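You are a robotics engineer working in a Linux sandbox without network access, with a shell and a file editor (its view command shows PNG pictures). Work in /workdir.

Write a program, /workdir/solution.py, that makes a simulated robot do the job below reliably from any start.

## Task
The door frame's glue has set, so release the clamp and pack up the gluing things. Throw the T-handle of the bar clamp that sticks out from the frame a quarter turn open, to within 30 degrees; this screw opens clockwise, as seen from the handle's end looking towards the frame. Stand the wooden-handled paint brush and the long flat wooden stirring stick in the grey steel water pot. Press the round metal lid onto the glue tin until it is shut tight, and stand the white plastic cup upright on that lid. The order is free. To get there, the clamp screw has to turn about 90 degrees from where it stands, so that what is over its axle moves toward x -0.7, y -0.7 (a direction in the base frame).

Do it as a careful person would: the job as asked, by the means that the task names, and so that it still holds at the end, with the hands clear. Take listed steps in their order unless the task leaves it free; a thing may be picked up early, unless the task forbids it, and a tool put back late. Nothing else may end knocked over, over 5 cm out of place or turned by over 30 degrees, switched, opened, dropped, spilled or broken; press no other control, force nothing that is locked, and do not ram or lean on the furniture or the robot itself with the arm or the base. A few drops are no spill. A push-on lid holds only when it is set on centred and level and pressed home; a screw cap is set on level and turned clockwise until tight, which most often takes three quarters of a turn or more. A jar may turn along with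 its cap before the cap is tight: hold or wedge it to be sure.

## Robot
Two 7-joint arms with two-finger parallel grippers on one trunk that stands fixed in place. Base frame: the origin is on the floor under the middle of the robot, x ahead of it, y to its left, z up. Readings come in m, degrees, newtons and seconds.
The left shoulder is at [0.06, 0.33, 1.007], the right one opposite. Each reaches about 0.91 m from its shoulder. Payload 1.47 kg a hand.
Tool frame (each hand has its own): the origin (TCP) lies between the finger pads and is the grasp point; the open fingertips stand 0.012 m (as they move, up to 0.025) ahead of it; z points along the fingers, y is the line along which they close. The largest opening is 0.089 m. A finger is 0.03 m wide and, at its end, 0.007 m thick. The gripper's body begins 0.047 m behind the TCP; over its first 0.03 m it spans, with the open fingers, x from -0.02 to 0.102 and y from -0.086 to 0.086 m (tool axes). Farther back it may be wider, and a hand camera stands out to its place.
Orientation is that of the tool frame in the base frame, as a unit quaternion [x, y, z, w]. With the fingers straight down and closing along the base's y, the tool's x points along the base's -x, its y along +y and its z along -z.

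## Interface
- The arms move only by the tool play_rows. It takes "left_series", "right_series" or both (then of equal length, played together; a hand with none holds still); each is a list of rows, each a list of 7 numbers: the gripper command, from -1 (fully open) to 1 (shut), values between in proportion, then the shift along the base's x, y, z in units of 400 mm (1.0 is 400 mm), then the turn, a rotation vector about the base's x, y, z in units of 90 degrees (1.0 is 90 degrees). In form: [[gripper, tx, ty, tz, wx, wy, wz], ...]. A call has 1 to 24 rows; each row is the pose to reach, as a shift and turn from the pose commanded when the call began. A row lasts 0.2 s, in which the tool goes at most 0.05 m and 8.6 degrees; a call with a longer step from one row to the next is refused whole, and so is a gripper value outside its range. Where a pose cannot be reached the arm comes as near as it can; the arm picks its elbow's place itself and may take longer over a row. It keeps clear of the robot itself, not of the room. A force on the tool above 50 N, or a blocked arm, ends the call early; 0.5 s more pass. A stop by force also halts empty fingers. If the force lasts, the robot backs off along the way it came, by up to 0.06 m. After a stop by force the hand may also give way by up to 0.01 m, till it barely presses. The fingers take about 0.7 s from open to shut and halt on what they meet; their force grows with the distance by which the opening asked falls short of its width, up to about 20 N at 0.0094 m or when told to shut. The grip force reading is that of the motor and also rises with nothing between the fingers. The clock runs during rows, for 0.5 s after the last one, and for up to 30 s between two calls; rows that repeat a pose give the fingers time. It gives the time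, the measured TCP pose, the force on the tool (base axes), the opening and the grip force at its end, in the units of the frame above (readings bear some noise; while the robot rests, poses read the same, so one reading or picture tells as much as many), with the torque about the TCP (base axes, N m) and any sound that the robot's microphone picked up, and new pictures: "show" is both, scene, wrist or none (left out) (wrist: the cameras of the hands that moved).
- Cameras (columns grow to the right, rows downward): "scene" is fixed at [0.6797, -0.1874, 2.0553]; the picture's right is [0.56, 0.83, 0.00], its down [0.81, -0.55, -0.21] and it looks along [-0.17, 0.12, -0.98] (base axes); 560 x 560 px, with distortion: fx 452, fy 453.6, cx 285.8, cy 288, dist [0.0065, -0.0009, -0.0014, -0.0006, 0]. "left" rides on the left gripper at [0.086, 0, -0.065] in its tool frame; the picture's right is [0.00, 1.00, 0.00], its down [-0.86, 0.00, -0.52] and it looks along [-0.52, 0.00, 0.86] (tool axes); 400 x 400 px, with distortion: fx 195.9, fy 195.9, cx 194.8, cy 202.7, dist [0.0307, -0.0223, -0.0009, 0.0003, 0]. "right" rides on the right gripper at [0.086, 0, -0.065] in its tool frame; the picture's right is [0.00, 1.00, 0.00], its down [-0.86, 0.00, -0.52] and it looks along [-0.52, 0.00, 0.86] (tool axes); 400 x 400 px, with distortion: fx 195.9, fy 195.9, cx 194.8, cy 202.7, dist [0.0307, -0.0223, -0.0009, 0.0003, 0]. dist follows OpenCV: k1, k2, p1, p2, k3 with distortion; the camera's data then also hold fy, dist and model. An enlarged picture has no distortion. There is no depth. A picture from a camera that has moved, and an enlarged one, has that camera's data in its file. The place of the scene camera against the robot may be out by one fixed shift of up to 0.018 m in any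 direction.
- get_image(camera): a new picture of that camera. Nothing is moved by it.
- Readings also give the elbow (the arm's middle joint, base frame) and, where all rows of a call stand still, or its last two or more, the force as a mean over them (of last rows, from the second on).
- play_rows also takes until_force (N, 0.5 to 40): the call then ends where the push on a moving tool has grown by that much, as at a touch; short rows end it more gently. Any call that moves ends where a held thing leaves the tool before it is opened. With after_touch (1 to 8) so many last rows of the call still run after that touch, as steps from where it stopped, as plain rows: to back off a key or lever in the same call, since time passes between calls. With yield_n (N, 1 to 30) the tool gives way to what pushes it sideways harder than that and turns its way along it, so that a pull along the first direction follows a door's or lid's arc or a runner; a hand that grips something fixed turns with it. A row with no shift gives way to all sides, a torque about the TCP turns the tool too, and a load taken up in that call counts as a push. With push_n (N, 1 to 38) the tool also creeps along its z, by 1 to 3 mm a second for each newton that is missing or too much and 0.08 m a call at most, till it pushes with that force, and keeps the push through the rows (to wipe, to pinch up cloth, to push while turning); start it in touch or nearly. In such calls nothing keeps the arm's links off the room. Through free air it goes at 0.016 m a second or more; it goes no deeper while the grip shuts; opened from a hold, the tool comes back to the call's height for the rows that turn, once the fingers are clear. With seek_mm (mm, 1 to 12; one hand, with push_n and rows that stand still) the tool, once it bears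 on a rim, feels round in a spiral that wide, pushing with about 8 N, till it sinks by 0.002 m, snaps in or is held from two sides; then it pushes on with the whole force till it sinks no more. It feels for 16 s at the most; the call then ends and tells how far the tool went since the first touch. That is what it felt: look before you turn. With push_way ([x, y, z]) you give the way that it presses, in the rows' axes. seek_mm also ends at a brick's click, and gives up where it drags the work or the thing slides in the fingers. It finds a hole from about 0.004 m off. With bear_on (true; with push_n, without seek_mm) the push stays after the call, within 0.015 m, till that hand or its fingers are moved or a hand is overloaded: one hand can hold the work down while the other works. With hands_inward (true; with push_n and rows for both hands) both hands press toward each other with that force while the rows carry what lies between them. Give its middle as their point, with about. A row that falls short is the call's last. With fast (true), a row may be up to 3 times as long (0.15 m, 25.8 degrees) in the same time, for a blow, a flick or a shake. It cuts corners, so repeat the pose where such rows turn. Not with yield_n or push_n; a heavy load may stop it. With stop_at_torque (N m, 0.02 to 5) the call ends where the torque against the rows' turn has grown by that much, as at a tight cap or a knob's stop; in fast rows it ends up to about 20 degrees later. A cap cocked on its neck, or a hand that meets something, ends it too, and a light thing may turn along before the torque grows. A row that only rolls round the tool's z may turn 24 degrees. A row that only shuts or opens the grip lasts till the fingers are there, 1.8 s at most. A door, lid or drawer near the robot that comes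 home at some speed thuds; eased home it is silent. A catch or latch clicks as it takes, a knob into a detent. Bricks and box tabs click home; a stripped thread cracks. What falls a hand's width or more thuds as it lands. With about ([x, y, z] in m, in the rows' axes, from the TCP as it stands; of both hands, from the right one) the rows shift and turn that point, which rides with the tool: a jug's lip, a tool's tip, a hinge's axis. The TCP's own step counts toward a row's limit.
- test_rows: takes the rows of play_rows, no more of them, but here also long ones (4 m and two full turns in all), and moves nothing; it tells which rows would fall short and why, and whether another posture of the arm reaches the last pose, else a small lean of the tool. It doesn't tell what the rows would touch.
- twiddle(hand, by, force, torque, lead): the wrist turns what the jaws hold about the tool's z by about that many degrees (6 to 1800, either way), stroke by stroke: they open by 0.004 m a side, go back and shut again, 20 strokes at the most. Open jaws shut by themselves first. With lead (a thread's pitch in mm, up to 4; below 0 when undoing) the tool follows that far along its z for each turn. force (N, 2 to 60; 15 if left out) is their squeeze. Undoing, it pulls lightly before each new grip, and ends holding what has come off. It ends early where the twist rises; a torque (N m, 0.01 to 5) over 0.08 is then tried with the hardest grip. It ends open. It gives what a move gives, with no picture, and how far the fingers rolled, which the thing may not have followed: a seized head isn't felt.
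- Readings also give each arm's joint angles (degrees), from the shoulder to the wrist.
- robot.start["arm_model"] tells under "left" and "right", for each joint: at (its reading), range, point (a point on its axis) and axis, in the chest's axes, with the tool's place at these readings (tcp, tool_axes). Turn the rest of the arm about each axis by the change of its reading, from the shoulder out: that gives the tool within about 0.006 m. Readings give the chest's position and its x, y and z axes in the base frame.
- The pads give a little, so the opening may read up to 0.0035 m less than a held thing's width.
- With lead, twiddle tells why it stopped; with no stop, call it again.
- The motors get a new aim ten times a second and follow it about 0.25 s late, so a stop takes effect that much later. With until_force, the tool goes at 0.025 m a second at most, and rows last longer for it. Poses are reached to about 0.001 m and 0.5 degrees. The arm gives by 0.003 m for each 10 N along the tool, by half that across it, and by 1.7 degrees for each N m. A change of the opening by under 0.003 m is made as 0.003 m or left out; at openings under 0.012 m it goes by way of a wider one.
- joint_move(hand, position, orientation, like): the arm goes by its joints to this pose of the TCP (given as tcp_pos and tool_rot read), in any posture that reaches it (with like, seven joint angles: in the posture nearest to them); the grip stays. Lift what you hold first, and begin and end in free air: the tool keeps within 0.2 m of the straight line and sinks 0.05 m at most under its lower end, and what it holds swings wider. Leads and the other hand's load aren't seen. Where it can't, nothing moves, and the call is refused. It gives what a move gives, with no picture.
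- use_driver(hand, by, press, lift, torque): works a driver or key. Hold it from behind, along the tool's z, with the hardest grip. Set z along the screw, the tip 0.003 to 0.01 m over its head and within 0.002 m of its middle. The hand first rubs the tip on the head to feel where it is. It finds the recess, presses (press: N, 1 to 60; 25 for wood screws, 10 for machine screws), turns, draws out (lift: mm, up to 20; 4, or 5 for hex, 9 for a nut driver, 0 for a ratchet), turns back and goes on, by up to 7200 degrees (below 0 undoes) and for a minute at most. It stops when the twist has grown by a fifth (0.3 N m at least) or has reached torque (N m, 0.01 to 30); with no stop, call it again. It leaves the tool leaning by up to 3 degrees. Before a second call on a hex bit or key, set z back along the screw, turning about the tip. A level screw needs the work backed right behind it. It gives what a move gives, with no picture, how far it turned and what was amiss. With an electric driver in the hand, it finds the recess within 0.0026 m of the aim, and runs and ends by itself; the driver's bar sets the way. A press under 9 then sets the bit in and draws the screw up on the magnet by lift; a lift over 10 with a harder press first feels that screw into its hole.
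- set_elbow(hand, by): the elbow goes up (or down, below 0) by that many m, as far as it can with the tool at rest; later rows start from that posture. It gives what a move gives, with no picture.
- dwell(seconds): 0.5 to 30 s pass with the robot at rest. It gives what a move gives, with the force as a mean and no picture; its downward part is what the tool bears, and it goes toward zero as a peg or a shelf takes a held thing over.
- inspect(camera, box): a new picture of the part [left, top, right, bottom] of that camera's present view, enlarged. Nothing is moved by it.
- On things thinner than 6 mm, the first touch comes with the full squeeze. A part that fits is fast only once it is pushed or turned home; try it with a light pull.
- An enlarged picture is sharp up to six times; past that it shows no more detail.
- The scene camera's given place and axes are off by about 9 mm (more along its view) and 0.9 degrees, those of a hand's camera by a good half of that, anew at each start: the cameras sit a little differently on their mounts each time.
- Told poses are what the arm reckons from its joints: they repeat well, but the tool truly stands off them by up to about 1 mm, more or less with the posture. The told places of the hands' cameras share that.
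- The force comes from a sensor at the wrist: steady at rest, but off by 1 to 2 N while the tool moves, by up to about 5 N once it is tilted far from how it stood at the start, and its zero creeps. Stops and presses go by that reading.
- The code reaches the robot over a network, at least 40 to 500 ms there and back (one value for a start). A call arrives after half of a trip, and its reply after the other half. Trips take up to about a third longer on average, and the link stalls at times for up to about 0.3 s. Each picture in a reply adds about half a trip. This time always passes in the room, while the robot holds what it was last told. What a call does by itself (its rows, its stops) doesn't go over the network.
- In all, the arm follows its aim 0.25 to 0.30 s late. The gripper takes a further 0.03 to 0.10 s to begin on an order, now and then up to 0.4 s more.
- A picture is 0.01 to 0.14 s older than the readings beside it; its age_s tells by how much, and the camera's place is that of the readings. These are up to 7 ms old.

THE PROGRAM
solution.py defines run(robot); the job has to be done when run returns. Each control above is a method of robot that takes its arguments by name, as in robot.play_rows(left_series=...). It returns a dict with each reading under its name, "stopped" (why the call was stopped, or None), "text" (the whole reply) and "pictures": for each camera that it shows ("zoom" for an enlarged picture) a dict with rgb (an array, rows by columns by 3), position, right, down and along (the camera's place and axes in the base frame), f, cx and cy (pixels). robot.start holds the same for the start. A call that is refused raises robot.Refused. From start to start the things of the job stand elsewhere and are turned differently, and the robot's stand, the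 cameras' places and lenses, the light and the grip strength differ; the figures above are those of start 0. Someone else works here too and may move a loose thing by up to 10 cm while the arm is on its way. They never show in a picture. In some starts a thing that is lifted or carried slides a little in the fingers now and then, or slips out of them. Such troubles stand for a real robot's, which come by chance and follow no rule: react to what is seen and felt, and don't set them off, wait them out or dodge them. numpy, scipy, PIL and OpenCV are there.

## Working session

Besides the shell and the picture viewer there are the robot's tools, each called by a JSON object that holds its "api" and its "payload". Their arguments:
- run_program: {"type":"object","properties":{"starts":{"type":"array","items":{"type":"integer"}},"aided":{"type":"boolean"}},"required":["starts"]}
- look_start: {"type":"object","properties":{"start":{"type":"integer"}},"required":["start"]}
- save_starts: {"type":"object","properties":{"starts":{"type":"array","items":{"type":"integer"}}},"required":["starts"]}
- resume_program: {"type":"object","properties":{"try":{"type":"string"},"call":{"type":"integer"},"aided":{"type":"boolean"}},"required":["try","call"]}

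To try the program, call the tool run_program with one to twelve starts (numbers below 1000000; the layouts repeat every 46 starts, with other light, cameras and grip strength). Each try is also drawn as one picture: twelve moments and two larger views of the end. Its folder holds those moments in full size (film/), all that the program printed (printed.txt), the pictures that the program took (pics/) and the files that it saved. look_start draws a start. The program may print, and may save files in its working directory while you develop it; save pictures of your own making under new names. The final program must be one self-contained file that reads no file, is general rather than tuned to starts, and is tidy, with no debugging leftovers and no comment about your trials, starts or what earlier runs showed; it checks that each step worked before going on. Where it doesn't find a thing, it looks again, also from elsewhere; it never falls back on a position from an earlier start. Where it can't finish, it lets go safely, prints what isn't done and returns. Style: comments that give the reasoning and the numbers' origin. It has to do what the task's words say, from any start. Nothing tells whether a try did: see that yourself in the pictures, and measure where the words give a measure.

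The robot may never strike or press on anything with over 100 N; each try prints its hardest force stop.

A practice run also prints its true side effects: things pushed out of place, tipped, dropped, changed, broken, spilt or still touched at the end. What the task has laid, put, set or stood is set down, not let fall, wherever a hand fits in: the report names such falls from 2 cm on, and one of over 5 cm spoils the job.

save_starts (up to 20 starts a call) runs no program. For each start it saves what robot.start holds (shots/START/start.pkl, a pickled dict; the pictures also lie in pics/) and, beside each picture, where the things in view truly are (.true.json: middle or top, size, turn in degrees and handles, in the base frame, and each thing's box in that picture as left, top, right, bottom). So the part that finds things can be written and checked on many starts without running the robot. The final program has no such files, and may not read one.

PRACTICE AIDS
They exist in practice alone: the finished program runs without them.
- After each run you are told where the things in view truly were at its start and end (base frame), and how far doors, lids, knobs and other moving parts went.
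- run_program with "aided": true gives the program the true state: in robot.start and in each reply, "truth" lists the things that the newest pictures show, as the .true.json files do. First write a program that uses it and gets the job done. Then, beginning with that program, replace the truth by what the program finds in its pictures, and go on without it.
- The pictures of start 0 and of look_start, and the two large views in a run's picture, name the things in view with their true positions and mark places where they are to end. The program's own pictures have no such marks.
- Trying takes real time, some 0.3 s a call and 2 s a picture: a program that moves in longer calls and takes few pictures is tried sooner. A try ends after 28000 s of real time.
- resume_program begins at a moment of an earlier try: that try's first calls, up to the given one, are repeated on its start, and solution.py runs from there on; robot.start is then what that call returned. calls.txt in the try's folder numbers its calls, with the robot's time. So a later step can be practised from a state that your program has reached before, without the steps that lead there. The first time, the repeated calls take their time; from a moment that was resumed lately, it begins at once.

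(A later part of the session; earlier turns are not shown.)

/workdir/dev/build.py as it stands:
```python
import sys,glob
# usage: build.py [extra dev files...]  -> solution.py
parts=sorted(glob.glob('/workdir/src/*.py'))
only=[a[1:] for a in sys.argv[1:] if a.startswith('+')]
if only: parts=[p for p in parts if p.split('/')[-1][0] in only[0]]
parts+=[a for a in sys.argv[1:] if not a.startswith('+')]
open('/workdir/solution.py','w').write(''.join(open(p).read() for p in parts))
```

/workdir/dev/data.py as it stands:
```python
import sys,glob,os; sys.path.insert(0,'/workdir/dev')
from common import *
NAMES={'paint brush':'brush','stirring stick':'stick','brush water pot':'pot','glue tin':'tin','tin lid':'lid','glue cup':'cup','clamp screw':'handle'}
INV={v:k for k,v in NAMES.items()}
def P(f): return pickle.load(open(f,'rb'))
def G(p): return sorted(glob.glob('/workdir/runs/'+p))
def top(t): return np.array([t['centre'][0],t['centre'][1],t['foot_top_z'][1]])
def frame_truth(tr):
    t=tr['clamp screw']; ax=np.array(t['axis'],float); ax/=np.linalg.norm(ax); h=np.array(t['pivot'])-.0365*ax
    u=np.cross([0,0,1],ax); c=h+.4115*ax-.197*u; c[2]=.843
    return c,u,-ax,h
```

```bash
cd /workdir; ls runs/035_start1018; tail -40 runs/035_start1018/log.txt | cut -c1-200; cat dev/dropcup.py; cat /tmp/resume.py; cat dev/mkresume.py
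```

```text
L003_scene_picture_survey.pkl
L004_sceneZ_enlarge_confirm.pkl
L005_sceneZ_enlarge_confirm.pkl
L006_sceneZ_enlarge_confirm.pkl
L007_sceneZ_enlarge_confirm.pkl
L008_sceneZ_enlarge_confirm.pkl
L009_sceneZ_enlarge_confirm.pkl
L010_sceneZ_enlarge_confirm.pkl
L011_sceneZ_enlarge_confirm.pkl
L012_sceneZ_enlarge_confirm.pkl
L016_right_picture_look.pkl
L018_right_picture_look.pkl
L019_scene_picture_look.pkl
L020_sceneZ_enlarge_confirm.pkl
L025_scene_picture_moved.pkl
L026_sceneZ_enlarge_moved.pkl
L042_right_picture_look.pkl
L043_rightZ_enlarge_confirm.pkl
L044_rightZ_enlarge_confirm.pkl
L048_scene_picture_survey.pkl
L049_sceneZ_enlarge_confirm.pkl
L050_sceneZ_enlarge_confirm.pkl
L053_right_picture_view.pkl
L054_rightZ_enlarge_confirm.pkl
L055_sceneZ_enlarge_confirm.pkl
L056_sceneZ_enlarge_confirm.pkl
L057_sceneZ_enlarge_confirm.pkl
L058_sceneZ_enlarge_confirm.pkl
L059_sceneZ_enlarge_confirm.pkl
L060_sceneZ_enlarge_confirm.pkl
L062_right_picture_view.pkl
L063_rightZ_enlarge_confirm.pkl
L066_right_picture_look.pkl
L068_right_picture_look.pkl
L069_rightZ_enlarge_confirm.pkl
L070_rightZ_enlarge_confirm.pkl
L075_scene_picture_moved.pkl
L076_sceneZ_enlarge_moved.pkl
L090_right_picture_look.pkl
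L091_rightZ_enlarge_confirm.pkl
L095_scene_picture_survey.pkl
L096_sceneZ_enlarge_confirm.pkl
L097_sceneZ_enlarge_confirm.pkl
L098_sceneZ_enlarge_confirm.pkl
L099_sceneZ_enlarge_confirm.pkl
L100_sceneZ_enlarge_confirm.pkl
L101_sceneZ_enlarge_confirm.pkl
L104_right_picture_view.pkl
L105_rightZ_enlarge_confirm.pkl
calls.txt
film
film.png
log.txt
pics
printed.txt
solution.py
    #5 scene cup not seen
    #6 scene cup err 0.1 0.7 0.0 az 0.0 s 0.95
    #7 scene lid err 0.7 0.4 0.0 az 0.0 s 0.85
    #8 scene pot err 0.4 0.9 0.0 az 0.0 s 1.00
    #9 scene brush err -0.3 0.2 0.0 az 0.3 s 0.91
    #12 scene stick err 4.1 0.5 0.0 az -0.2 s 0.71
survey ['handle', 'lid'] []
    begin side  right (120, 145, 0) 14.01 off 0
    #16 right cup err -0.5 -1.0 0.0 az 0.0 s 0.77
    #18 right cup not seen
    #20 scene cup err 0.1 0.7 0.0 az 0.0 s 0.87
    begin side  right Thing(place=array([ 0.6028, -0.5128,  0.834 ]), azimuth=45, state='fallen') 10.08 off 6
  #40(39) MOVED glue cup [ 0.605 -0.51   0.834] -> [ 0.608 -0.513  0.834] rel [ 0.    -0.001  0.011] -> [0.    0.004 0.011] tilt 83 yaw 109.0 w 0.089
    #44 right cup not seen
cup: the cup does not yet stand on the middle of the lid
    #50 scene cup not seen
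    #50 scene cup not seen
    begin side  right None 0.29 off 1
    #53 right cup not seen
    #54 right cup err 1.0 -0.1 -52.0 az 44.9 s 0.91 WRONG
    #55 scene lid err 0.8 0.5 0.0 az 0.0 s 0.88
    #56 scene pot err 0.4 0.9 0.0 az 0.0 s 1.00
    #57 scene brush err -0.3 0.3 0.0 az 0.4 s 0.93
    #60 scene stick not seen
    begin side  right None 0.76 off 0
    #63 right stick err 0.9 0.3 0.0 az -0.1 s 0.99
survey ['handle', 'lid'] []
    begin side  right (0, 85, 0) 0.84 off 1
    #66 right cup err 0.9 1.0 -52.0 az 45.2 s 0.70 WRONG
    #70 right cup not seen
    begin side  right Thing(place=array([ 0.5378, -0.2115,  1.017 ]), azimuth=100, state='') 0.33 off 1
    #91 right cup err 0.1 -0.9 0.0 az 100.0 s 0.55
    #96 scene cup err 0.0 0.6 0.0 az 100.0 s 0.82
    #97 scene pot err 0.4 0.9 0.0 az 0.0 s 1.00
    #98 scene brush err -0.3 0.3 0.0 az 0.3 s 0.90
    #101 scene stick not seen
    begin side  right None 1.03 off 0
    #105 right stick err 1.2 0.4 0.0 az -0.1 s 0.99
survey ['cup', 'handle', 'lid'] []

# dev only: lets the carried cup fall now and then, to see where it lands and whether it is stood up again
_left=[3]; _now=[None]; _rng=[None]; _flip=[True]
_pickc=Job.pick_cup
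def _pc(s,arm,grasp,opening):
    if _rng[0] is None: _rng[0]=np.random.default_rng(int(abs(s.things['pot'].place[0])*1e5))
    state=s.things['cup'].state; _pickc(s,arm,grasp,opening); print('picked',state or 'upright','w',arm.width,'asked',opening)
    if _left[0]>0 and opening==CUP_GRIP: _now[0]=[int(_rng[0].integers(2,14))]
Job.pick_cup=_pc
_play=Arm.play
def _pl(s,poses,retries=3,**o):
    if _now[0] and s.taken and not o:
        k=_now[0][0]
        if k<len(poses) and k<20:
            _now[0]=None; _left[0]-=1; rows=s.rows(poses[:k+2]); key=s.side+'_series'
            for r in rows[key][k:]: r[0]=-1.0
            rep=s.robot.play_rows(**rows); s.read(rep); s.aim=s.pose
            t=s.taken; s.taken=None; s.grip(FULL_OPEN); s.robot.dwell(seconds=1.0); s.robot.get_image(camera='scene'); s.taken=t
            tr=s.robot.raw.get('glue cup')
            print('DROP cup row',k,'hand',s.place.round(2),'->',tr['centre'],tr['tilt'],tr['yaw'])
            raise Trouble('test drop')
        _now[0][0]=max(k-len(poses),0)
    elif not s.taken: _now[0]=None
    return _play(s,poses,retries,**o)
Arm.play=_pl
_init4=Job.__init__
def _j4(s,robot): _init4(s,robot); s.done.add('handle')
Job.__init__=_j4
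def _end(s,name): raise SystemExit
Job.stand_in_pot=_end
_run4=run
def run(robot):
    try: _run4(robot)
    except SystemExit: pass

_ST={'arm_model': {'left': {'at': [51.69, -14.55, -14.24, 91.12, -3.58, 103.03, -143.01], 'range': [[-175.0, 175.0], [-116.0, 118.0], [-175.0, 175.0], [-3.0, 181.0], [-175.0, 175.0], [-95.0, 178.0], [-175.0, 175.0]], 'point': [[0.06, 0.33, 0.0], [0.06, 0.33, 0.0], [0.0144, 0.3878, 0.2836], [0.055, 0.3571, 0.2964], [0.3104, 0.1703, 0.4487], [0.3104, 0.1703, 0.4487], [0.3709, 0.1245, 0.3516]], 'axis': [[0.0, 0.0, -1.0], [0.7847, 0.6199, 0.0], [0.1558, -0.1972, -0.9679], [0.613, 0.7877, -0.0618], [-0.7775, 0.5874, -0.2246], [0.603, 0.7977, -0.0009], [0.0012, 0.0003, 1.0]], 'slides': [False, False, False, False, False, False, False], 'tcp': [0.3708, 0.1244, 0.2018], 'tool_axes': [[-1.0, 0.0016, 0.0012], [0.0016, 1.0, -0.0003], [-0.0012, -0.0003, -1.0]]}, 'right': {'at': [69.65, -33.84, -26.76, 107.52, -14.91, 102.93, -136.41], 'range': [[-175.0, 175.0], [-116.0, 118.0], [-175.0, 175.0], [-3.0, 181.0], [-175.0, 175.0], [-95.0, 178.0], [-175.0, 175.0]], 'point': [[0.06, -0.33, 0.0], [0.06, -0.33, 0.0], [0.0033, -0.483, 0.2434], [0.039, -0.4547, 0.2695], [0.2826, -0.2509, 0.4192], [0.2826, -0.2509, 0.4192], [0.3377, -0.1986, 0.3222]], 'axis': [[0.0, 0.0, 1.0], [-0.9376, 0.3478, 0.0], [-0.1937, -0.5221, 0.8306], [-0.7071, 0.6612, 0.2507], [0.7068, 0.671, 0.2241], [-0.6885, 0.7253, 0.0], [0.0002, 0.0001, -1.0]], 'slides': [False, False, False, False, False, False, False], 'tcp': [0.3378, -0.1985, 0.1724], 'tool_axes': [[-1.0, 0.0014, -0.0002], [0.0014, 1.0, 0.0001], [0.0002, 0.0001, -1.0]]}}, 'chest position': [-0.0001, 0.0002, 1.0072], 'chest axes': [[1.0, -0.0002, 0.0], [0.0002, 1.0, 0.0], [0.0, 0.0, 1.0]]}
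_TH={'frame': ([0.5702562759103268, -0.03064887471370198, 0.843], 45.099230800638225), 'handle': ([0.42008149127561145, 0.398309097962555, 0.8239999999999998], -45.04615699972956), 'cup': ([0.7815867286012541, -0.16698214401737074, 0.875], 0.0), 'lid': ([0.5377411504087939, -0.21155621026302088, 0.942], 0.0), 'tin': ([0.5375766326835216, -0.21163227857744538, 0.938], 0.0), 'pot': ([0.46641570661437004, -0.3721242137463079, 0.895], 0.0), 'brush': ([0.6523498732239247, -0.2967897789754995, 0.8170000000000002], 245.31514800655492), 'stick': ([0.8629946871438643, -0.3987962045618373, 0.808], 290.77811929177807)}
_MO={'scene': [0.004552718758847687, 0.010163418553425611, 0.010429556209370751, 0.0018286447420633337, 0.0013434865937771898, -0.0006656919289125836], 'left': [-4.126206429446255e-24, -3.003603079873056e-23, -4.3533677395495516e-24, -6.255745121044687e-23, -1.4824966649607767e-23, -5.508640168232197e-23], 'right': [0.0027196160624819435, 0.0032186086503892208, 8.906637613214105e-05, -0.001160946882634628, -0.008112239909930256, -0.0010431916783972144]}
_run2=run
def run(robot):
    for k,v in _ST.items(): robot.start.setdefault(k,v)
    _run2(robot)
_init2=Job.__init__
def _j2(s,robot):
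    _init2(s,robot); s.things.update({k:Thing(np.array(p),a) for k,(p,a) in _TH.items()}); s.eyes.mounts={k:np.array(v) for k,v in _MO.items()}; s.done|=set(['handle', 'lid'])
Job.__init__=_j2
Job.calibrate=lambda s:None
def _end(s,name): raise SystemExit
Job.stand_in_pot=_end
_run4=run
def run(robot):
    try: _run4(robot)
    except SystemExit: pass
# usage: mkresume.py PKL done,names -> /tmp/resume.py (dev extra presetting the Job state)
import sys,pickle,numpy as np
sys.path.insert(0,'/workdir/dev')
from data import load
d=pickle.load(open(sys.argv[1],'rb')); st=load(0)[0]
def L(x): return {k:L(v) for k,v in x.items()} if isinstance(x,dict) else np.array(x).tolist()
open('/tmp/resume.py','w').write('''
_ST=%r
_TH=%r
_MO=%r
_run2=run
def run(robot):
    for k,v in _ST.items(): robot.start.setdefault(k,v)
    _run2(robot)
_init2=Job.__init__
def _j2(s,robot):
    _init2(s,robot); s.things.update({k:Thing(np.array(p),a) for k,(p,a) in _TH.items()}); s.eyes.mounts={k:np.array(v) for k,v in _MO.items()}; s.done|=set(%r)
Job.__init__=_j2
Job.calibrate=lambda s:None
'''%({k:L(st[k]) for k in ('arm_model','chest position','chest axes')},{k:(p.tolist(),float(a)) for k,(p,a) in d['things'].items()},L(d['mounts']),sys.argv[2].split(',')))
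if 'brush' in sys.argv[2]:
    open('/tmp/resume.py','a').write('''
_init3=Job.__init__
def _j3(s,robot):
    _init3(s,robot); s.pot_side=s.things['brush'].azimuth; s.before['brush']=None
Job.__init__=_j3
_st3=Eyes.stands
Eyes.stands=lambda s,name,*a: True if name=='brush' else _st3(s,name,*a)
''')
```

View /workdir/runs/035_start1018/film.png

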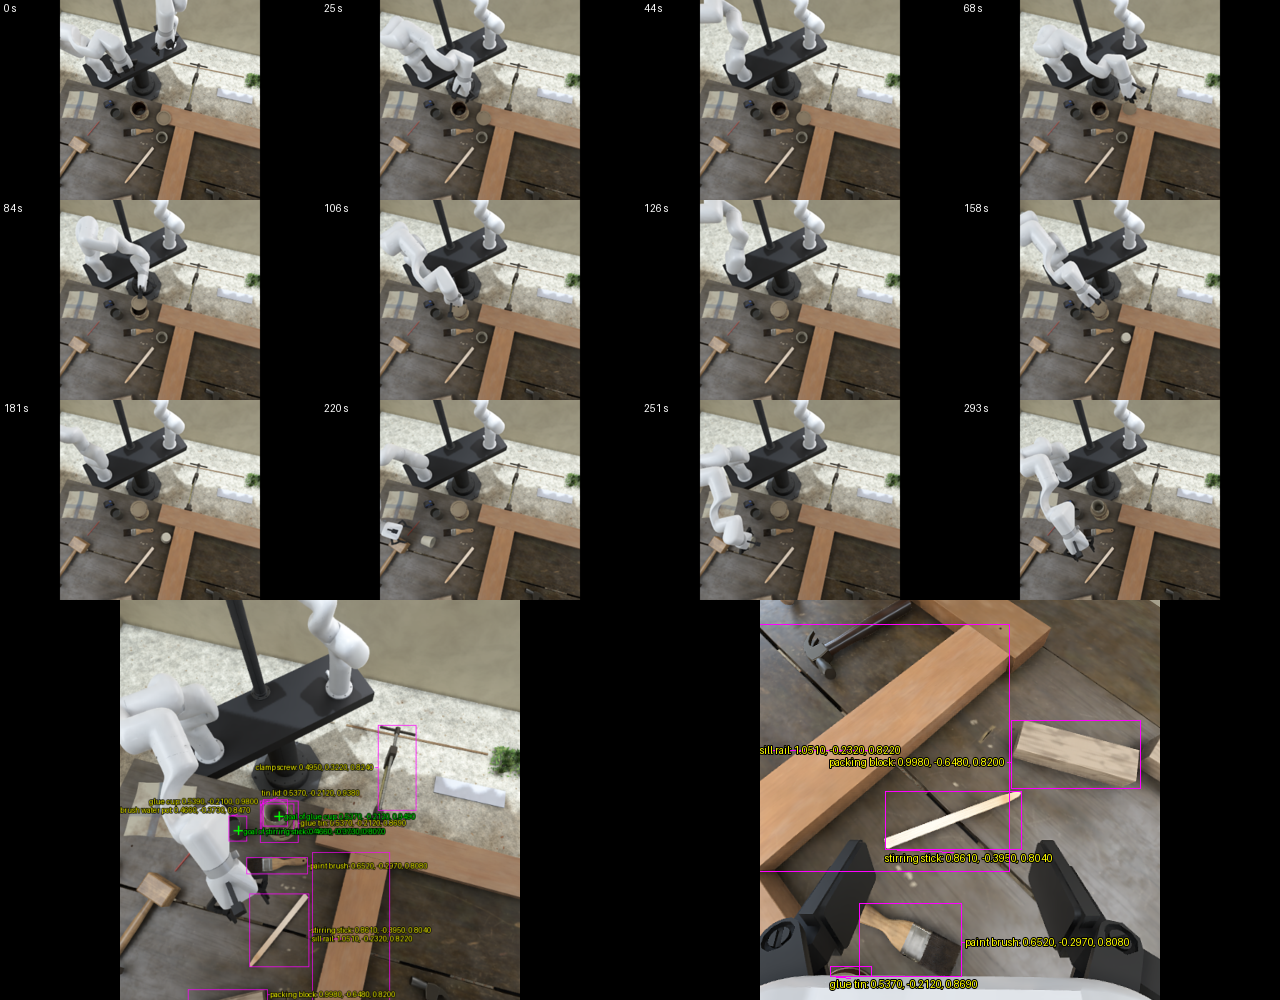

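```bash
cd /workdir; ls runs/034_start407/*.pkl | tail -12; grep -n "DROP" runs/034_start407/log.txt runs/034_start407/printed.txt | head; sed -n 168,180p runs/034_start407/calls.txt; python3 dev/mkresume.py runs/034_start407/L175_scene_picture_survey.pkl handle,lid; python3 dev/build.py dev/spy.py /tmp/resume.py; wc -l solution.py
```

```text
runs/034_start407/L260_sceneZ_enlarge_confirm.pkl
runs/034_start407/L261_sceneZ_enlarge_confirm.pkl
runs/034_start407/L262_sceneZ_enlarge_confirm.pkl
runs/034_start407/L263_scene_picture_survey.pkl
runs/034_start407/L264_sceneZ_enlarge_confirm.pkl
runs/034_start407/L265_sceneZ_enlarge_confirm.pkl
runs/034_start407/L266_sceneZ_enlarge_confirm.pkl
runs/034_start407/L267_sceneZ_enlarge_confirm.pkl
runs/034_start407/L268_sceneZ_enlarge_confirm.pkl
runs/034_start407/L269_sceneZ_enlarge_confirm.pkl
runs/034_start407/L270_sceneZ_enlarge_confirm.pkl
runs/034_start407/L271_sceneZ_enlarge_confirm.pkl
runs/034_start407/log.txt:74:DROP cup row 4 hand [ 0.7  -0.29  1.01] -> [0.727, -0.303, 0.838] 0 -50.0
runs/034_start407/log.txt:89:DROP cup row 5 hand [ 0.64 -0.28  1.04] -> [0.818, -0.247, 0.834] 83 -113.0
168 251.4 s dwell
169 251.7 s get_image
170 253.2 s play_rows
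171 254.9 s play_rows
172 256.8 s play_rows
173 258.9 s joint_move
174 261.1 s joint_move
175 261.4 s get_image
176 262.3 s inspect
177 262.8 s inspect
178 263.4 s inspect
179 267.1 s inspect
180 267.7 s inspect
2128 solution.py
```

{"api": "resume_program", "payload": {"try": "034_start407", "call": 174, "aided": true}}

```text
start 407: the program ran to its end; ended at 525 s after 164 calls; force stops 0; side effects: none; picture: runs/036_start407/film.png
truly, at the start (base frame, m): clamp screw middle [0.46, 0.286, 0.824], turned to -0.0 degrees (shut -5400.0, open 1980.0); paint brush middle [0.539, -0.482, 0.808], turned 108.0 degrees; brush water pot middle [0.381, -0.311, 0.847], turned -82.0 degrees; glue tin middle [0.473, -0.223, 0.869], turned 130.0 degrees; stirring stick middle [0.693, -0.431, 0.804], turned 147.0 degrees; glue cup middle [0.811, -0.319, 0.838], turned -17.0 degrees; tin lid middle [0.629, -0.12, 0.847], turned 45.0 degrees; tape measure middle [0.318, -0.431, 0.833], turned 85.0 degrees; red pencil middle [0.427, -0.615, 0.803], turned 115.0 degrees
truly, at the end (base frame, m): clamp screw middle [0.46, 0.286, 0.824], turned to -0.0 degrees (shut -5400.0, open 1980.0); paint brush middle [0.361, -0.298, 0.908], turned -33.0 degrees; brush water pot middle [0.378, -0.309, 0.847], turned -84.0 degrees; glue tin middle [0.474, -0.223, 0.869], turned 130.0 degrees; stirring stick middle [0.382, -0.268, 0.945], turned 105.0 degrees; glue cup middle [0.467, -0.214, 0.98], turned -72.0 degrees; tin lid middle [0.474, -0.223, 0.938], turned 41.0 degrees; cotton rag middle [0.204, -0.627, 0.801], its own corners [[0.231, -0.792, 0.801], [0.364, -0.595, 0.801], [0.182, -0.469, 0.801], [0.049, -0.666, 0.801]], 100% lying open
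truly, parts that move: clamp screw turns from -5400 (shut) to 1980 (open) degrees: -0 at the start, -0 to -0 on the way, -0 at the end; clamp jaw slides from -60 (shut) to 22 (open) mm: -0 at the start, -0 to -0 on the way, -0 at the end
cup: the cup does not yet stand on the middle of the lid
```

```bash
cd /workdir; head -48 runs/036_start407/log.txt | cut -c1-200
```

```text
    #6 scene cup not seen
    #7 scene cup err -1.5 -1.4 -49.0 az 7.7 s 0.84 WRONG
    #8 scene lid err -0.4 -0.6 0.0 az 0.0 s 0.84
    #9 scene pot err -0.1 -0.9 0.0 az 0.0 s 0.99
    #10 scene brush err -1.5 1.1 0.0 az 0.0 s 0.87
    #11 scene stick err 3.6 2.1 0.0 az -0.7 s 0.93
survey ['handle', 'lid'] []
    begin side  right (10, 130, 0) 15.02 off 3
    #15 right cup err -0.9 -1.8 -49.0 az 7.6 s 0.98 WRONG
    #17 right cup err -1.0 -1.8 -49.0 az 7.4 s 0.91 WRONG
    begin side  right Thing(place=array([ 0.6556, -0.2797,  0.834 ]), azimuth=45, state='fallen') 9.04 off 8
  #33(32) MOVED glue cup [ 0.656 -0.278  0.836] -> [ 0.664 -0.284  0.834] rel [ 0.002 -0.001  0.008] -> [0.001 0.009 0.01 ] tilt 83 yaw -68.0 w 0.0883
  #34(33) MOVED glue cup [ 0.664 -0.284  0.834] -> [ 0.651 -0.271  0.834] rel [0.001 0.009 0.01 ] -> [ 0.001 -0.009  0.09 ] tilt 83 yaw 164.0 w 0.0883
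    #35 right cup err 0.3 -1.3 -51.0 az 46.1 s 0.97 WRONG
cup: the cup does not yet stand on the middle of the lid
    #44 scene cup not seen
    #45 scene cup err -0.2 -2.0 -51.0 az 46.1 s 0.95 WRONG
    #46 scene lid err -0.4 -0.7 0.0 az 0.0 s 0.84
    #47 scene pot err -0.1 -0.9 0.0 az 0.0 s 0.99
    #48 scene brush err -1.5 1.1 0.0 az 0.0 s 0.87
    #49 scene stick err 3.7 2.1 0.0 az -0.7 s 0.93
survey ['handle', 'lid'] []
    begin side  right (0, 85, 0) 1.22 off 0
    #53 right cup err 0.5 -0.9 -51.0 az 46.0 s 0.91 WRONG
    #55 right cup err 0.0 -1.2 -51.0 az 45.9 s 0.78 WRONG
  #59(58) MOVED glue cup [ 0.652 -0.271  0.834] -> [ 0.652 -0.27   0.856] rel [-0.03  -0.     0.012] -> [-0.03  -0.001  0.018] tilt 75 yaw -174.0 w 0.0752
    begin side  right Thing(place=array([ 0.4736, -0.2237,  1.017 ]), azimuth=120, state='') 0.41 off 2
  #73(72) MOVED glue cup [ 0.47  -0.217  0.983] -> [ 0.467 -0.214  0.98 ] rel [-0.03   0.     0.018] -> [-0.033 -0.001  0.022] tilt 0 yaw -72.0 w 0.0887
    #75 right cup err 1.7 -3.6 0.0 az 120.0 s 0.70
    #80 scene cup err 0.2 -0.9 0.0 az 120.0 s 0.67
    #81 scene pot err -0.1 -0.9 0.0 az 0.0 s 0.99
    #82 scene brush err -1.6 1.1 0.0 az 0.0 s 0.86
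    #83 scene stick err 3.6 2.1 0.0 az -0.7 s 0.93
survey ['cup', 'handle', 'lid'] []
    begin side  right (1, -0.06, 30) 1.11 off 1
    #88 right brush err -1.2 0.5 0.0 az -0.3 s 0.92
    #90 right brush err -1.2 0.5 0.0 az -0.1 s 0.84
  #97(96) MOVED paint brush [ 0.539 -0.481  0.848] -> [ 0.54  -0.485  0.912] rel [0.046 0.001 0.05 ] -> [0.041 0.001 0.054] tilt 5 yaw 108.0 w 0.0283
    held brush changed prior [ 0.5387 -0.4838  0.9182] new [ 0.5398 -0.4865  0.9118] true [0.54, -0.485, 0.912] w 0.0283
    begin side  right 320 0.43 off 9
    held brush same prior [ 0.4273 -0.3506  1.0613] new [ 0.4273 -0.3506  1.0613] true [0.427, -0.35, 1.061] w 0.0283
    held brush changed prior [ 0.381  -0.3116  0.9142] new [ 0.3784 -0.3107  0.9117] true [0.381, -0.311, 0.914] w 0.0283
  #118(117) MOVED paint brush [ 0.372 -0.304  0.915] -> [ 0.363 -0.3    0.908] rel [ 0.04  -0.     0.054] -> [0.039 0.003 0.066] tilt 69 yaw -31.0 w 0.0448
    #123 scene cup err 0.2 -0.9 0.0 az 120.0 s 0.67
    #124 scene pot err -0.3 -1.0 0.0 az 0.0 s 0.92
    stands brush True
    #125 scene stick err 3.9 2.0 0.0 az -0.6 s 0.94
survey ['brush', 'cup', 'handle', 'lid'] []
```

```bash
cd /workdir; cat src/d2_eyes.py
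```

```text
# ---------------------------------------------------------------------- looking for the things

THICKNESS = {"tin": TIN_TOP - BENCH, "lid": LID_THICK, "cup": CUP_HEIGHT, "pot": POT_TOP - BENCH,
             "brush": 0.017, "stick": 0.008}
# How far a camera may sit off its told mount, by the robot's specification: shifts (m) and turns
# (radians) in its own axes.
MOUNT_SPREADS = {"scene": np.array([0.015, 0.015, 0.02, 0.012, 0.012, 0.012]),
                 "left": np.array([0.004, 0.004, 0.005, 0.007, 0.007, 0.007]),
                 "right": np.array([0.004, 0.004, 0.005, 0.007, 0.007, 0.007])}


def bench_solids(frame):
    """The bench and the door frame on it, from the stile's outer corner and the way that it runs."""
    def block(along, outward, top):
        centre = frame.place + np.mean(along) * frame.along + np.mean(outward) * frame.across
        return Solid(centre, top, 0.0, frame.azimuth, (np.ptp(along) / 2, np.ptp(outward) / 2))
    return {"bench": block((-1.0, 2.0), (-1.5, BENCH_MARGIN), BENCH),
            "stile": block((0.0, 2.0), (-STILE_WIDTH, 0.0), FRAME),
            "rail": block((0.12, 0.27), (-1.0, -STILE_WIDTH), FRAME),
            "clamp": block((0.18, 0.23), (0.0, 0.35), 0.86),
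            "wall": block((-2.0, 2.0), (1.5, 2.0), 2.5), "shelf": block((-2.0, -1.2), (-2.0, 2.0), 2.5)}


class Eyes:
    """Where the things were last seen, and what has been learnt about the cameras.

    Looks are taken with an arm's hand camera, or with the scene camera where no arm is given.
    """

    def __init__(self, robot, arms):
        self.robot, self.arms, self.things = robot, arms, {}
        self.mounts = {camera: np.zeros(6) for camera in MOUNT_SPREADS}
        self.sightings = []

    def picture(self, arm=None):
        camera = arm.side if arm else "scene"
        if arm:
            balls = np.vstack([finger_balls(arm.width), HAND_BALLS[:6]])
            balls = np.column_stack([apply(arm.pose, balls[:, :3]), balls[:, 3]])
        else:
            balls = np.vstack([np.column_stack(each.chain.balls(each.posture, each.width)) for each in self.arms])
        return Picture(camera, self.robot.get_image(camera=camera)["pictures"][camera], self.mounts[camera], balls)

    def enlarge(self, picture, place, extent):
        """A new picture of the part around the place, if that is much smaller than the whole."""
        corners = picture.project(place + 1.2 * extent * np.array([flat(azimuth) for azimuth in range(0, 360, 45)]))
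        half = max(np.ptp(corners, axis=0).max() / 2, picture.size / 12)      # sharp up to six times
        if half > picture.size / 2.6:
            return picture
        middle = corners.mean(0).clip(half, picture.size - half)
        reply = self.robot.inspect(camera=picture.camera, box=[int(each) for each in (*middle - half, *middle + half)])
        return Picture(picture.camera, reply["pictures"]["zoom"], self.mounts[picture.camera], picture.balls)

    def confirm(self, name, picture, guesses):
        """Fit the guesses and note the best that is surely the thing; gives its score, or else 0.

        A coarse picture is enlarged for this.
        """
        best, best_score, fit = None, 0.0, Picture.fit_stick if name == "stick" else Picture.fit_lying
        if name == "cup" and "pot" in self.things:      # seen at a slant, the pot's rim can pass for the cup's
            guesses = [guess for guess in guesses if apart(guess.place, self.things["pot"].place) > 0.05]
        fits = [best_fit(picture.fit_lying(shape, guess) for shape in outlines(name, guess)) for guess in guesses]
        for thing, score in sorted(fits, key=lambda each: -each[1])[:3]:
            shape = outlines(name, thing)[0]
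            if score > 0.5 * shape.sure and best_score < shape.sure + 0.12:
                coarse = score < shape.sure or picture.pixel_at(thing.place) > 0.0013
                close = self.enlarge(picture, thing.place, shape.extent) if coarse else picture
                thing, score = best_fit(fit(close, each, thing) for each in outlines(name, thing))
                if score >= max(best_score, shape.sure):
                    best, best_score = thing, score
        if best:
            self.things[name] = best
            sight = (best.place - picture.eye) @ picture.pose[:3, :3]
            self.sightings.append((name, picture.camera, picture.told, sight, best.place[2]))
        return best_score

    def region(self, name):
        """The middle and the reach of where a thing can be; all are near the frame's corner."""
        if name == "frame":
            return np.array([0.45, 0.0, FRAME]), 0.65
        frame = self.things["frame"]
        if name == "handle":
            return at_height(frame.place + 0.2 * frame.along + 0.42 * frame.across, AXLE), 0.1
        return at_height(frame.place - 0.17 * frame.along - 0.3 * frame.across, BENCH), 0.45

    def support(self, places, name):
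        """The height of what a thing with its middle at these places would rest on."""
        solids = [bench_solids(self.things["frame"])[part] for part in ("bench", "stile", "rail")]
        if name in ("lid", "cup") and "tin" in self.things:
            solids.append(Solid(self.things["tin"].place, TIN_TOP if name == "lid" else LID_SHUT, TIN_RADIUS))
        return np.max([solid.top * (solid.distance(places * [1, 1, 0]) == 0) for solid in solids], 0)

    def sweep(self, name, picture, centre, reach, state=""):
        """Guesses for a thing within reach of the centre, on whatever it may rest there."""
        shape, thickness = SHAPES[f"{state} {name}".strip()], CUP_AXIS if state == "fallen" else THICKNESS[name]
        grid, guesses = level_grid(centre, np.arange(-reach, reach, 0.02)), []
        supports = self.support(grid, name)
        for height in np.unique(supports[supports > 0]):
            low, high = grid[supports == height].min(0), grid[supports == height].max(0)
            guesses += picture.search(shape, at_height((low + high) / 2, height + thickness),
                                      (high - low).max() / 2 + 0.02, np.arange(0, shape.symmetry or 1, 3),
                                      4 if height == BENCH else 2, lambda places: self.support(places, name) == height)
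        return [replace(guess, state=state) for guess in guesses]

    def find(self, name, picture):
        """Search all of the picture where the thing can be."""
        shape, (centre, reach) = SHAPES[name], self.region(name)
        if name == "frame":
            return self.confirm(name, picture, picture.search(shape, centre, reach, np.arange(0, 360, 2), 2))
        if name == "handle":
            azimuths = self.things["frame"].azimuth - 90 + np.array([-2, 0, 2])
            return self.confirm(name, picture, picture.search(shape, centre, reach, azimuths, 3))
        guesses = self.sweep(name, picture, centre, reach)
        if name in ("brush", "stick"):      # on its edge it scores over 0.8, and other thin things up to 0.7
            shape, height = SHAPES[f"fallen {name}"], ON_EDGE if name == "brush" else BENCH + THICKNESS[name]
            raised = picture.search(shape, at_height(centre, height), reach, np.arange(0, shape.symmetry, 3), 4)
            guesses += [replace(each, state="fallen") for each in raised if picture.fit_lying(shape, each)[1] > 0.8]
        score = self.confirm(name, picture, guesses)
        if score or name != "cup" or name not in self.things:
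            return score
        # A fallen cup's outline changes much with the line of sight, so it is sought patch by patch.
        guesses = self.sweep(name, picture, centre, reach, "upturned")
        for patch in level_grid(centre, np.arange(0.08 - reach, reach, 0.15)).reshape(-1, 3):
            guesses += self.sweep(name, picture, patch, 0.08, "fallen")
        return self.confirm(name, picture, guesses)

    def follow(self, name, picture, reach=0.13):
        """Search near where the thing was, at the same height; someone may have moved it by 0.1."""
        last = self.things[name]
        shapes = outlines(name, last)
        azimuths = last.azimuth + (np.arange(-45, 46, 3) if shapes[0].symmetry else np.zeros(1))
        guesses = [replace(each, state=last.state) for shape in shapes
                   for each in picture.search(shape, last.place, reach, azimuths, 3)]
        if name == "stick":     # from close by both ends may be hidden; then it has not moved lengthwise
            guesses = [replace(each, place=each.place + ((last.place - each.place) @ each.along) * each.along)
                       for each in guesses]
        return self.confirm(name, picture, [last] + guesses)

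    def unmoved(self, name, picture):
        """Whether a thing that may be mostly hidden by the robot shows where it was."""
        last = self.things[name]
        seen, score = best_fit(picture.fit_lying(replace(shape, shown=0.2), last) for shape in outlines(name, last))
        return score >= SHAPES[name].sure and apart(seen.place, last.place) < 0.008

    def look(self, arm, name):
        """The thing as the hand's camera sees it now, or else the scene camera."""
        last, picture = self.things[name], self.picture(arm)
        if not (self.follow(name, picture) or self.unmoved(name, picture) or self.follow(name, self.picture())):
            raise Trouble(f"the {name} is not where it was")
        seen = self.things[name]
        if name == "stick":     # which end is the pointed one is better seen from afar
            seen.azimuth = last.azimuth + wrap(2 * (seen.azimuth - last.azimuth)) / 2
        return seen

    def moved(self, name):
        """Whether the scene camera sees that a thing has been moved.  If not, the closer look stands."""
        last, scene = self.things[name], self.picture()
        there = self.unmoved(name, self.enlarge(scene, last.place, SHAPES[name].extent))
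        # Where the arm hides it, the tin's lower rim can pass for a lid, but scores under 0.6.
        if not there and self.follow(name, scene) > 0.66 and apart(self.things[name].place, last.place) > 0.015:
            return True
        self.things[name] = last
        return False

    def calibrate(self):
        """Work out how the cameras really sit, from things that were seen from several sides.

        The mounts are set so that all lines of sight to one thing meet at its known height.
        """
        sightings = [each for each in self.sightings if not SHAPES[each[0]].symmetry]
        names, spreads = sorted({each[0] for each in sightings}), np.concatenate(list(MOUNT_SPREADS.values()))

        def mounts(values):
            return dict(zip(MOUNT_SPREADS, (values[:len(spreads)] * spreads).reshape(-1, 6)))

        def misses(values):
            result, twists = [values[:len(spreads)]], mounts(values)
            places = dict(zip(names, values[len(spreads):].reshape(-1, 2)))
            for name, camera, told, sight, height in sightings:
                eye, point = apply(told @ twist(twists[camera]), np.array([np.zeros(3), sight]))
                result.append((onto(eye, point, height) - self.things[name].place)[:2] / 0.0005 - places[name])
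            return np.concatenate(result)
        values = np.zeros(len(spreads) + 2 * len(names))
        for loss in ("soft_l1", "cauchy"):      # the last ignores a thing that was moved meanwhile
            values = least_squares(misses, values, loss=loss, f_scale=2.0).x
        self.mounts = mounts(values)

    def bar_angle(self, arm):
        """How far the T-handle has turned from level, as both the hand's and the scene camera see it."""
        handle, shape, angles = self.things["handle"], SHAPES["handle"], np.arange(-40, 140, 6)
        freedom = np.diag([0.003, 0.003, 0.001, 0.03, 0.0, 0.0])
        guesses = [handle.pose @ pose(np.zeros(3), turn([angle, 0, 0])) for angle in angles]
        fits = [[picture.fit(shape, guess, freedom, 0.01) for guess in guesses]
                for picture in (self.picture(arm), self.enlarge(self.picture(), handle.place, 0.11))]
        best = np.sum([[score for _, score in each] for each in fits], 0).argmax()
        placed, score = best_fit(each[best] for each in fits)
        if score < shape.sure:
            raise Trouble("the clamp's handle cannot be made out")
        self.things["handle"] = replace(handle, place=at_height(placed[:3, 3], AXLE))
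        return float(angles[best])

    def in_hand(self, arm, name, held, end):
        """A held rod's pose in the hand, where it may have slid or pivoted about the finger pads.

        The camera sees its face, so its distance and its pitch show in how wide it looks.  With
        end -1 the rod is held the other way round.
        """
        picture, face = self.picture(arm), pose(THICKNESS[name] / 2 * UP, np.eye(3))
        shape = replace(SHAPES[name], pieces=SHAPES[name].pieces * [end, end, 1, end, end, 1, 1, 1, 1])
        shape.pieces[:, 6] = EITHER     # the room behind it is now lighter, now darker
        pads = (np.linalg.inv(held @ face) @ [0, 0, 0.012, 1])[:3] * [1, 0, 0]
        turns = np.array([[0, 0.05, 0], [0, 0, 0.02]])
        slides = np.diag([0.004, 0.001, 0.002, 0.0, 0.0, 0.0])[:3]
        freedom = np.vstack([slides, np.hstack([np.cross(pads, turns), turns])])
        fits = [picture.fit(shape, arm.pose @ held @ face @ twist(pitch * freedom[3]), freedom, 0.004)
                for pitch in (0, -1.5, 1.5, -3, 3)]
        placed, score = best_fit(fits)
        seen = np.linalg.inv(arm.pose) @ placed @ np.linalg.inv(face)
        # The fit's own error puts the rod's foot up to 7 mm off, so less than that is no slip.
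        foot = np.array([[shape.extent, 0.0, 0.0]])
        return seen if score > 0.5 and np.linalg.norm(apply(seen, foot) - apply(held, foot)) > 0.007 else held

    def stands(self, name, before, after):
        """Whether a rod stands in the pot, from scene pictures taken before and after it was put there.

        Each way to lean on the rim is tried: where the rod's upper part would show, the picture
        has to have changed, and to be the colour of wood when set against the bench.
        """
        pot, length = self.things["pot"], 2 * SHAPES[name].extent
        styles = np.array(list(product(range(0, 360, 4), range(3, 31, 3))))
        outward = np.array([flat(azimuth) for azimuth in styles[:, 0]])[:, None]
        lean = np.radians(styles[:, 1])[:, None, None]
        runs = (length - THICKNESS["pot"] - np.linspace(0.02, 0.08, 9))[:, None]
        points = pot.place + 0.026 * outward + runs * (np.sin(lean) * outward + np.cos(lean) * UP)
        bench = np.nanmedian(after.plan(self.region("pot")[0], 20, 0.01), (0, 1))
        tones = after.tones_at(points)
        signs = np.minimum(strength(WOOD, tones - bench), strength(EITHER, tones - before.tones_at(points)))
        return np.nan_to_num(signs).clip(0, 1).mean(1).max() > 0.6

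    def clutter(self, picture, known):
        """Solids for whatever else lies on the bench and is not hidden by the known solids.

        Wooden tools and rags are lighter than the bench and at least as warm, a tape measure is
        blue, and a pencil red.
        """
        cell, cells = 0.004, 140
        centre = self.region("pot")[0] + 0.02 * UP
        places, tones = level_grid(centre, np.arange(-cells, cells + 1) * cell), picture.plan(centre, cells, cell)
        free = (self.support(places, "pot") == BENCH) & np.isfinite(tones[..., 0])
        for height, solid in product(np.arange(BENCH, 1.11, 0.03), known):
            if height < solid.top + 0.02:
                free &= solid.distance(onto(picture.eye, places, height) * [1, 1, 0]) > 0.015
        light, red, yellow = np.moveaxis(tones - np.median(tones[free], 0), -1, 0)
        # For each kind: where it shows, its least width and length in cells, its margin and its height.
        kinds = (((light > 0.35) & (red + yellow > 0.0), 5, 0, 0.007, 0.065),
                 (red + yellow < -0.6, 2, 0, 0.03, 0.065),
                 (red - yellow > 0.17, 1, 10, 0.007, 0.01))
        solids = []
        for odd, thinnest, shortest, radius, height in kinds:
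            odd = cv2.morphologyEx((odd & free).astype(np.uint8), cv2.MORPH_OPEN, np.ones((thinnest, thinnest)))
            for outline in cv2.findContours(odd, cv2.RETR_EXTERNAL, cv2.CHAIN_APPROX_SIMPLE)[0]:
                (x, y), sides, azimuth = cv2.minAreaRect(outline)
                if max(sides) >= shortest:
                    middle, halves = places[round(y), round(x)], cell * np.array(sides) / 2
                    solids.append(Solid(middle, BENCH + height, radius, azimuth, halves))
        return solids
```

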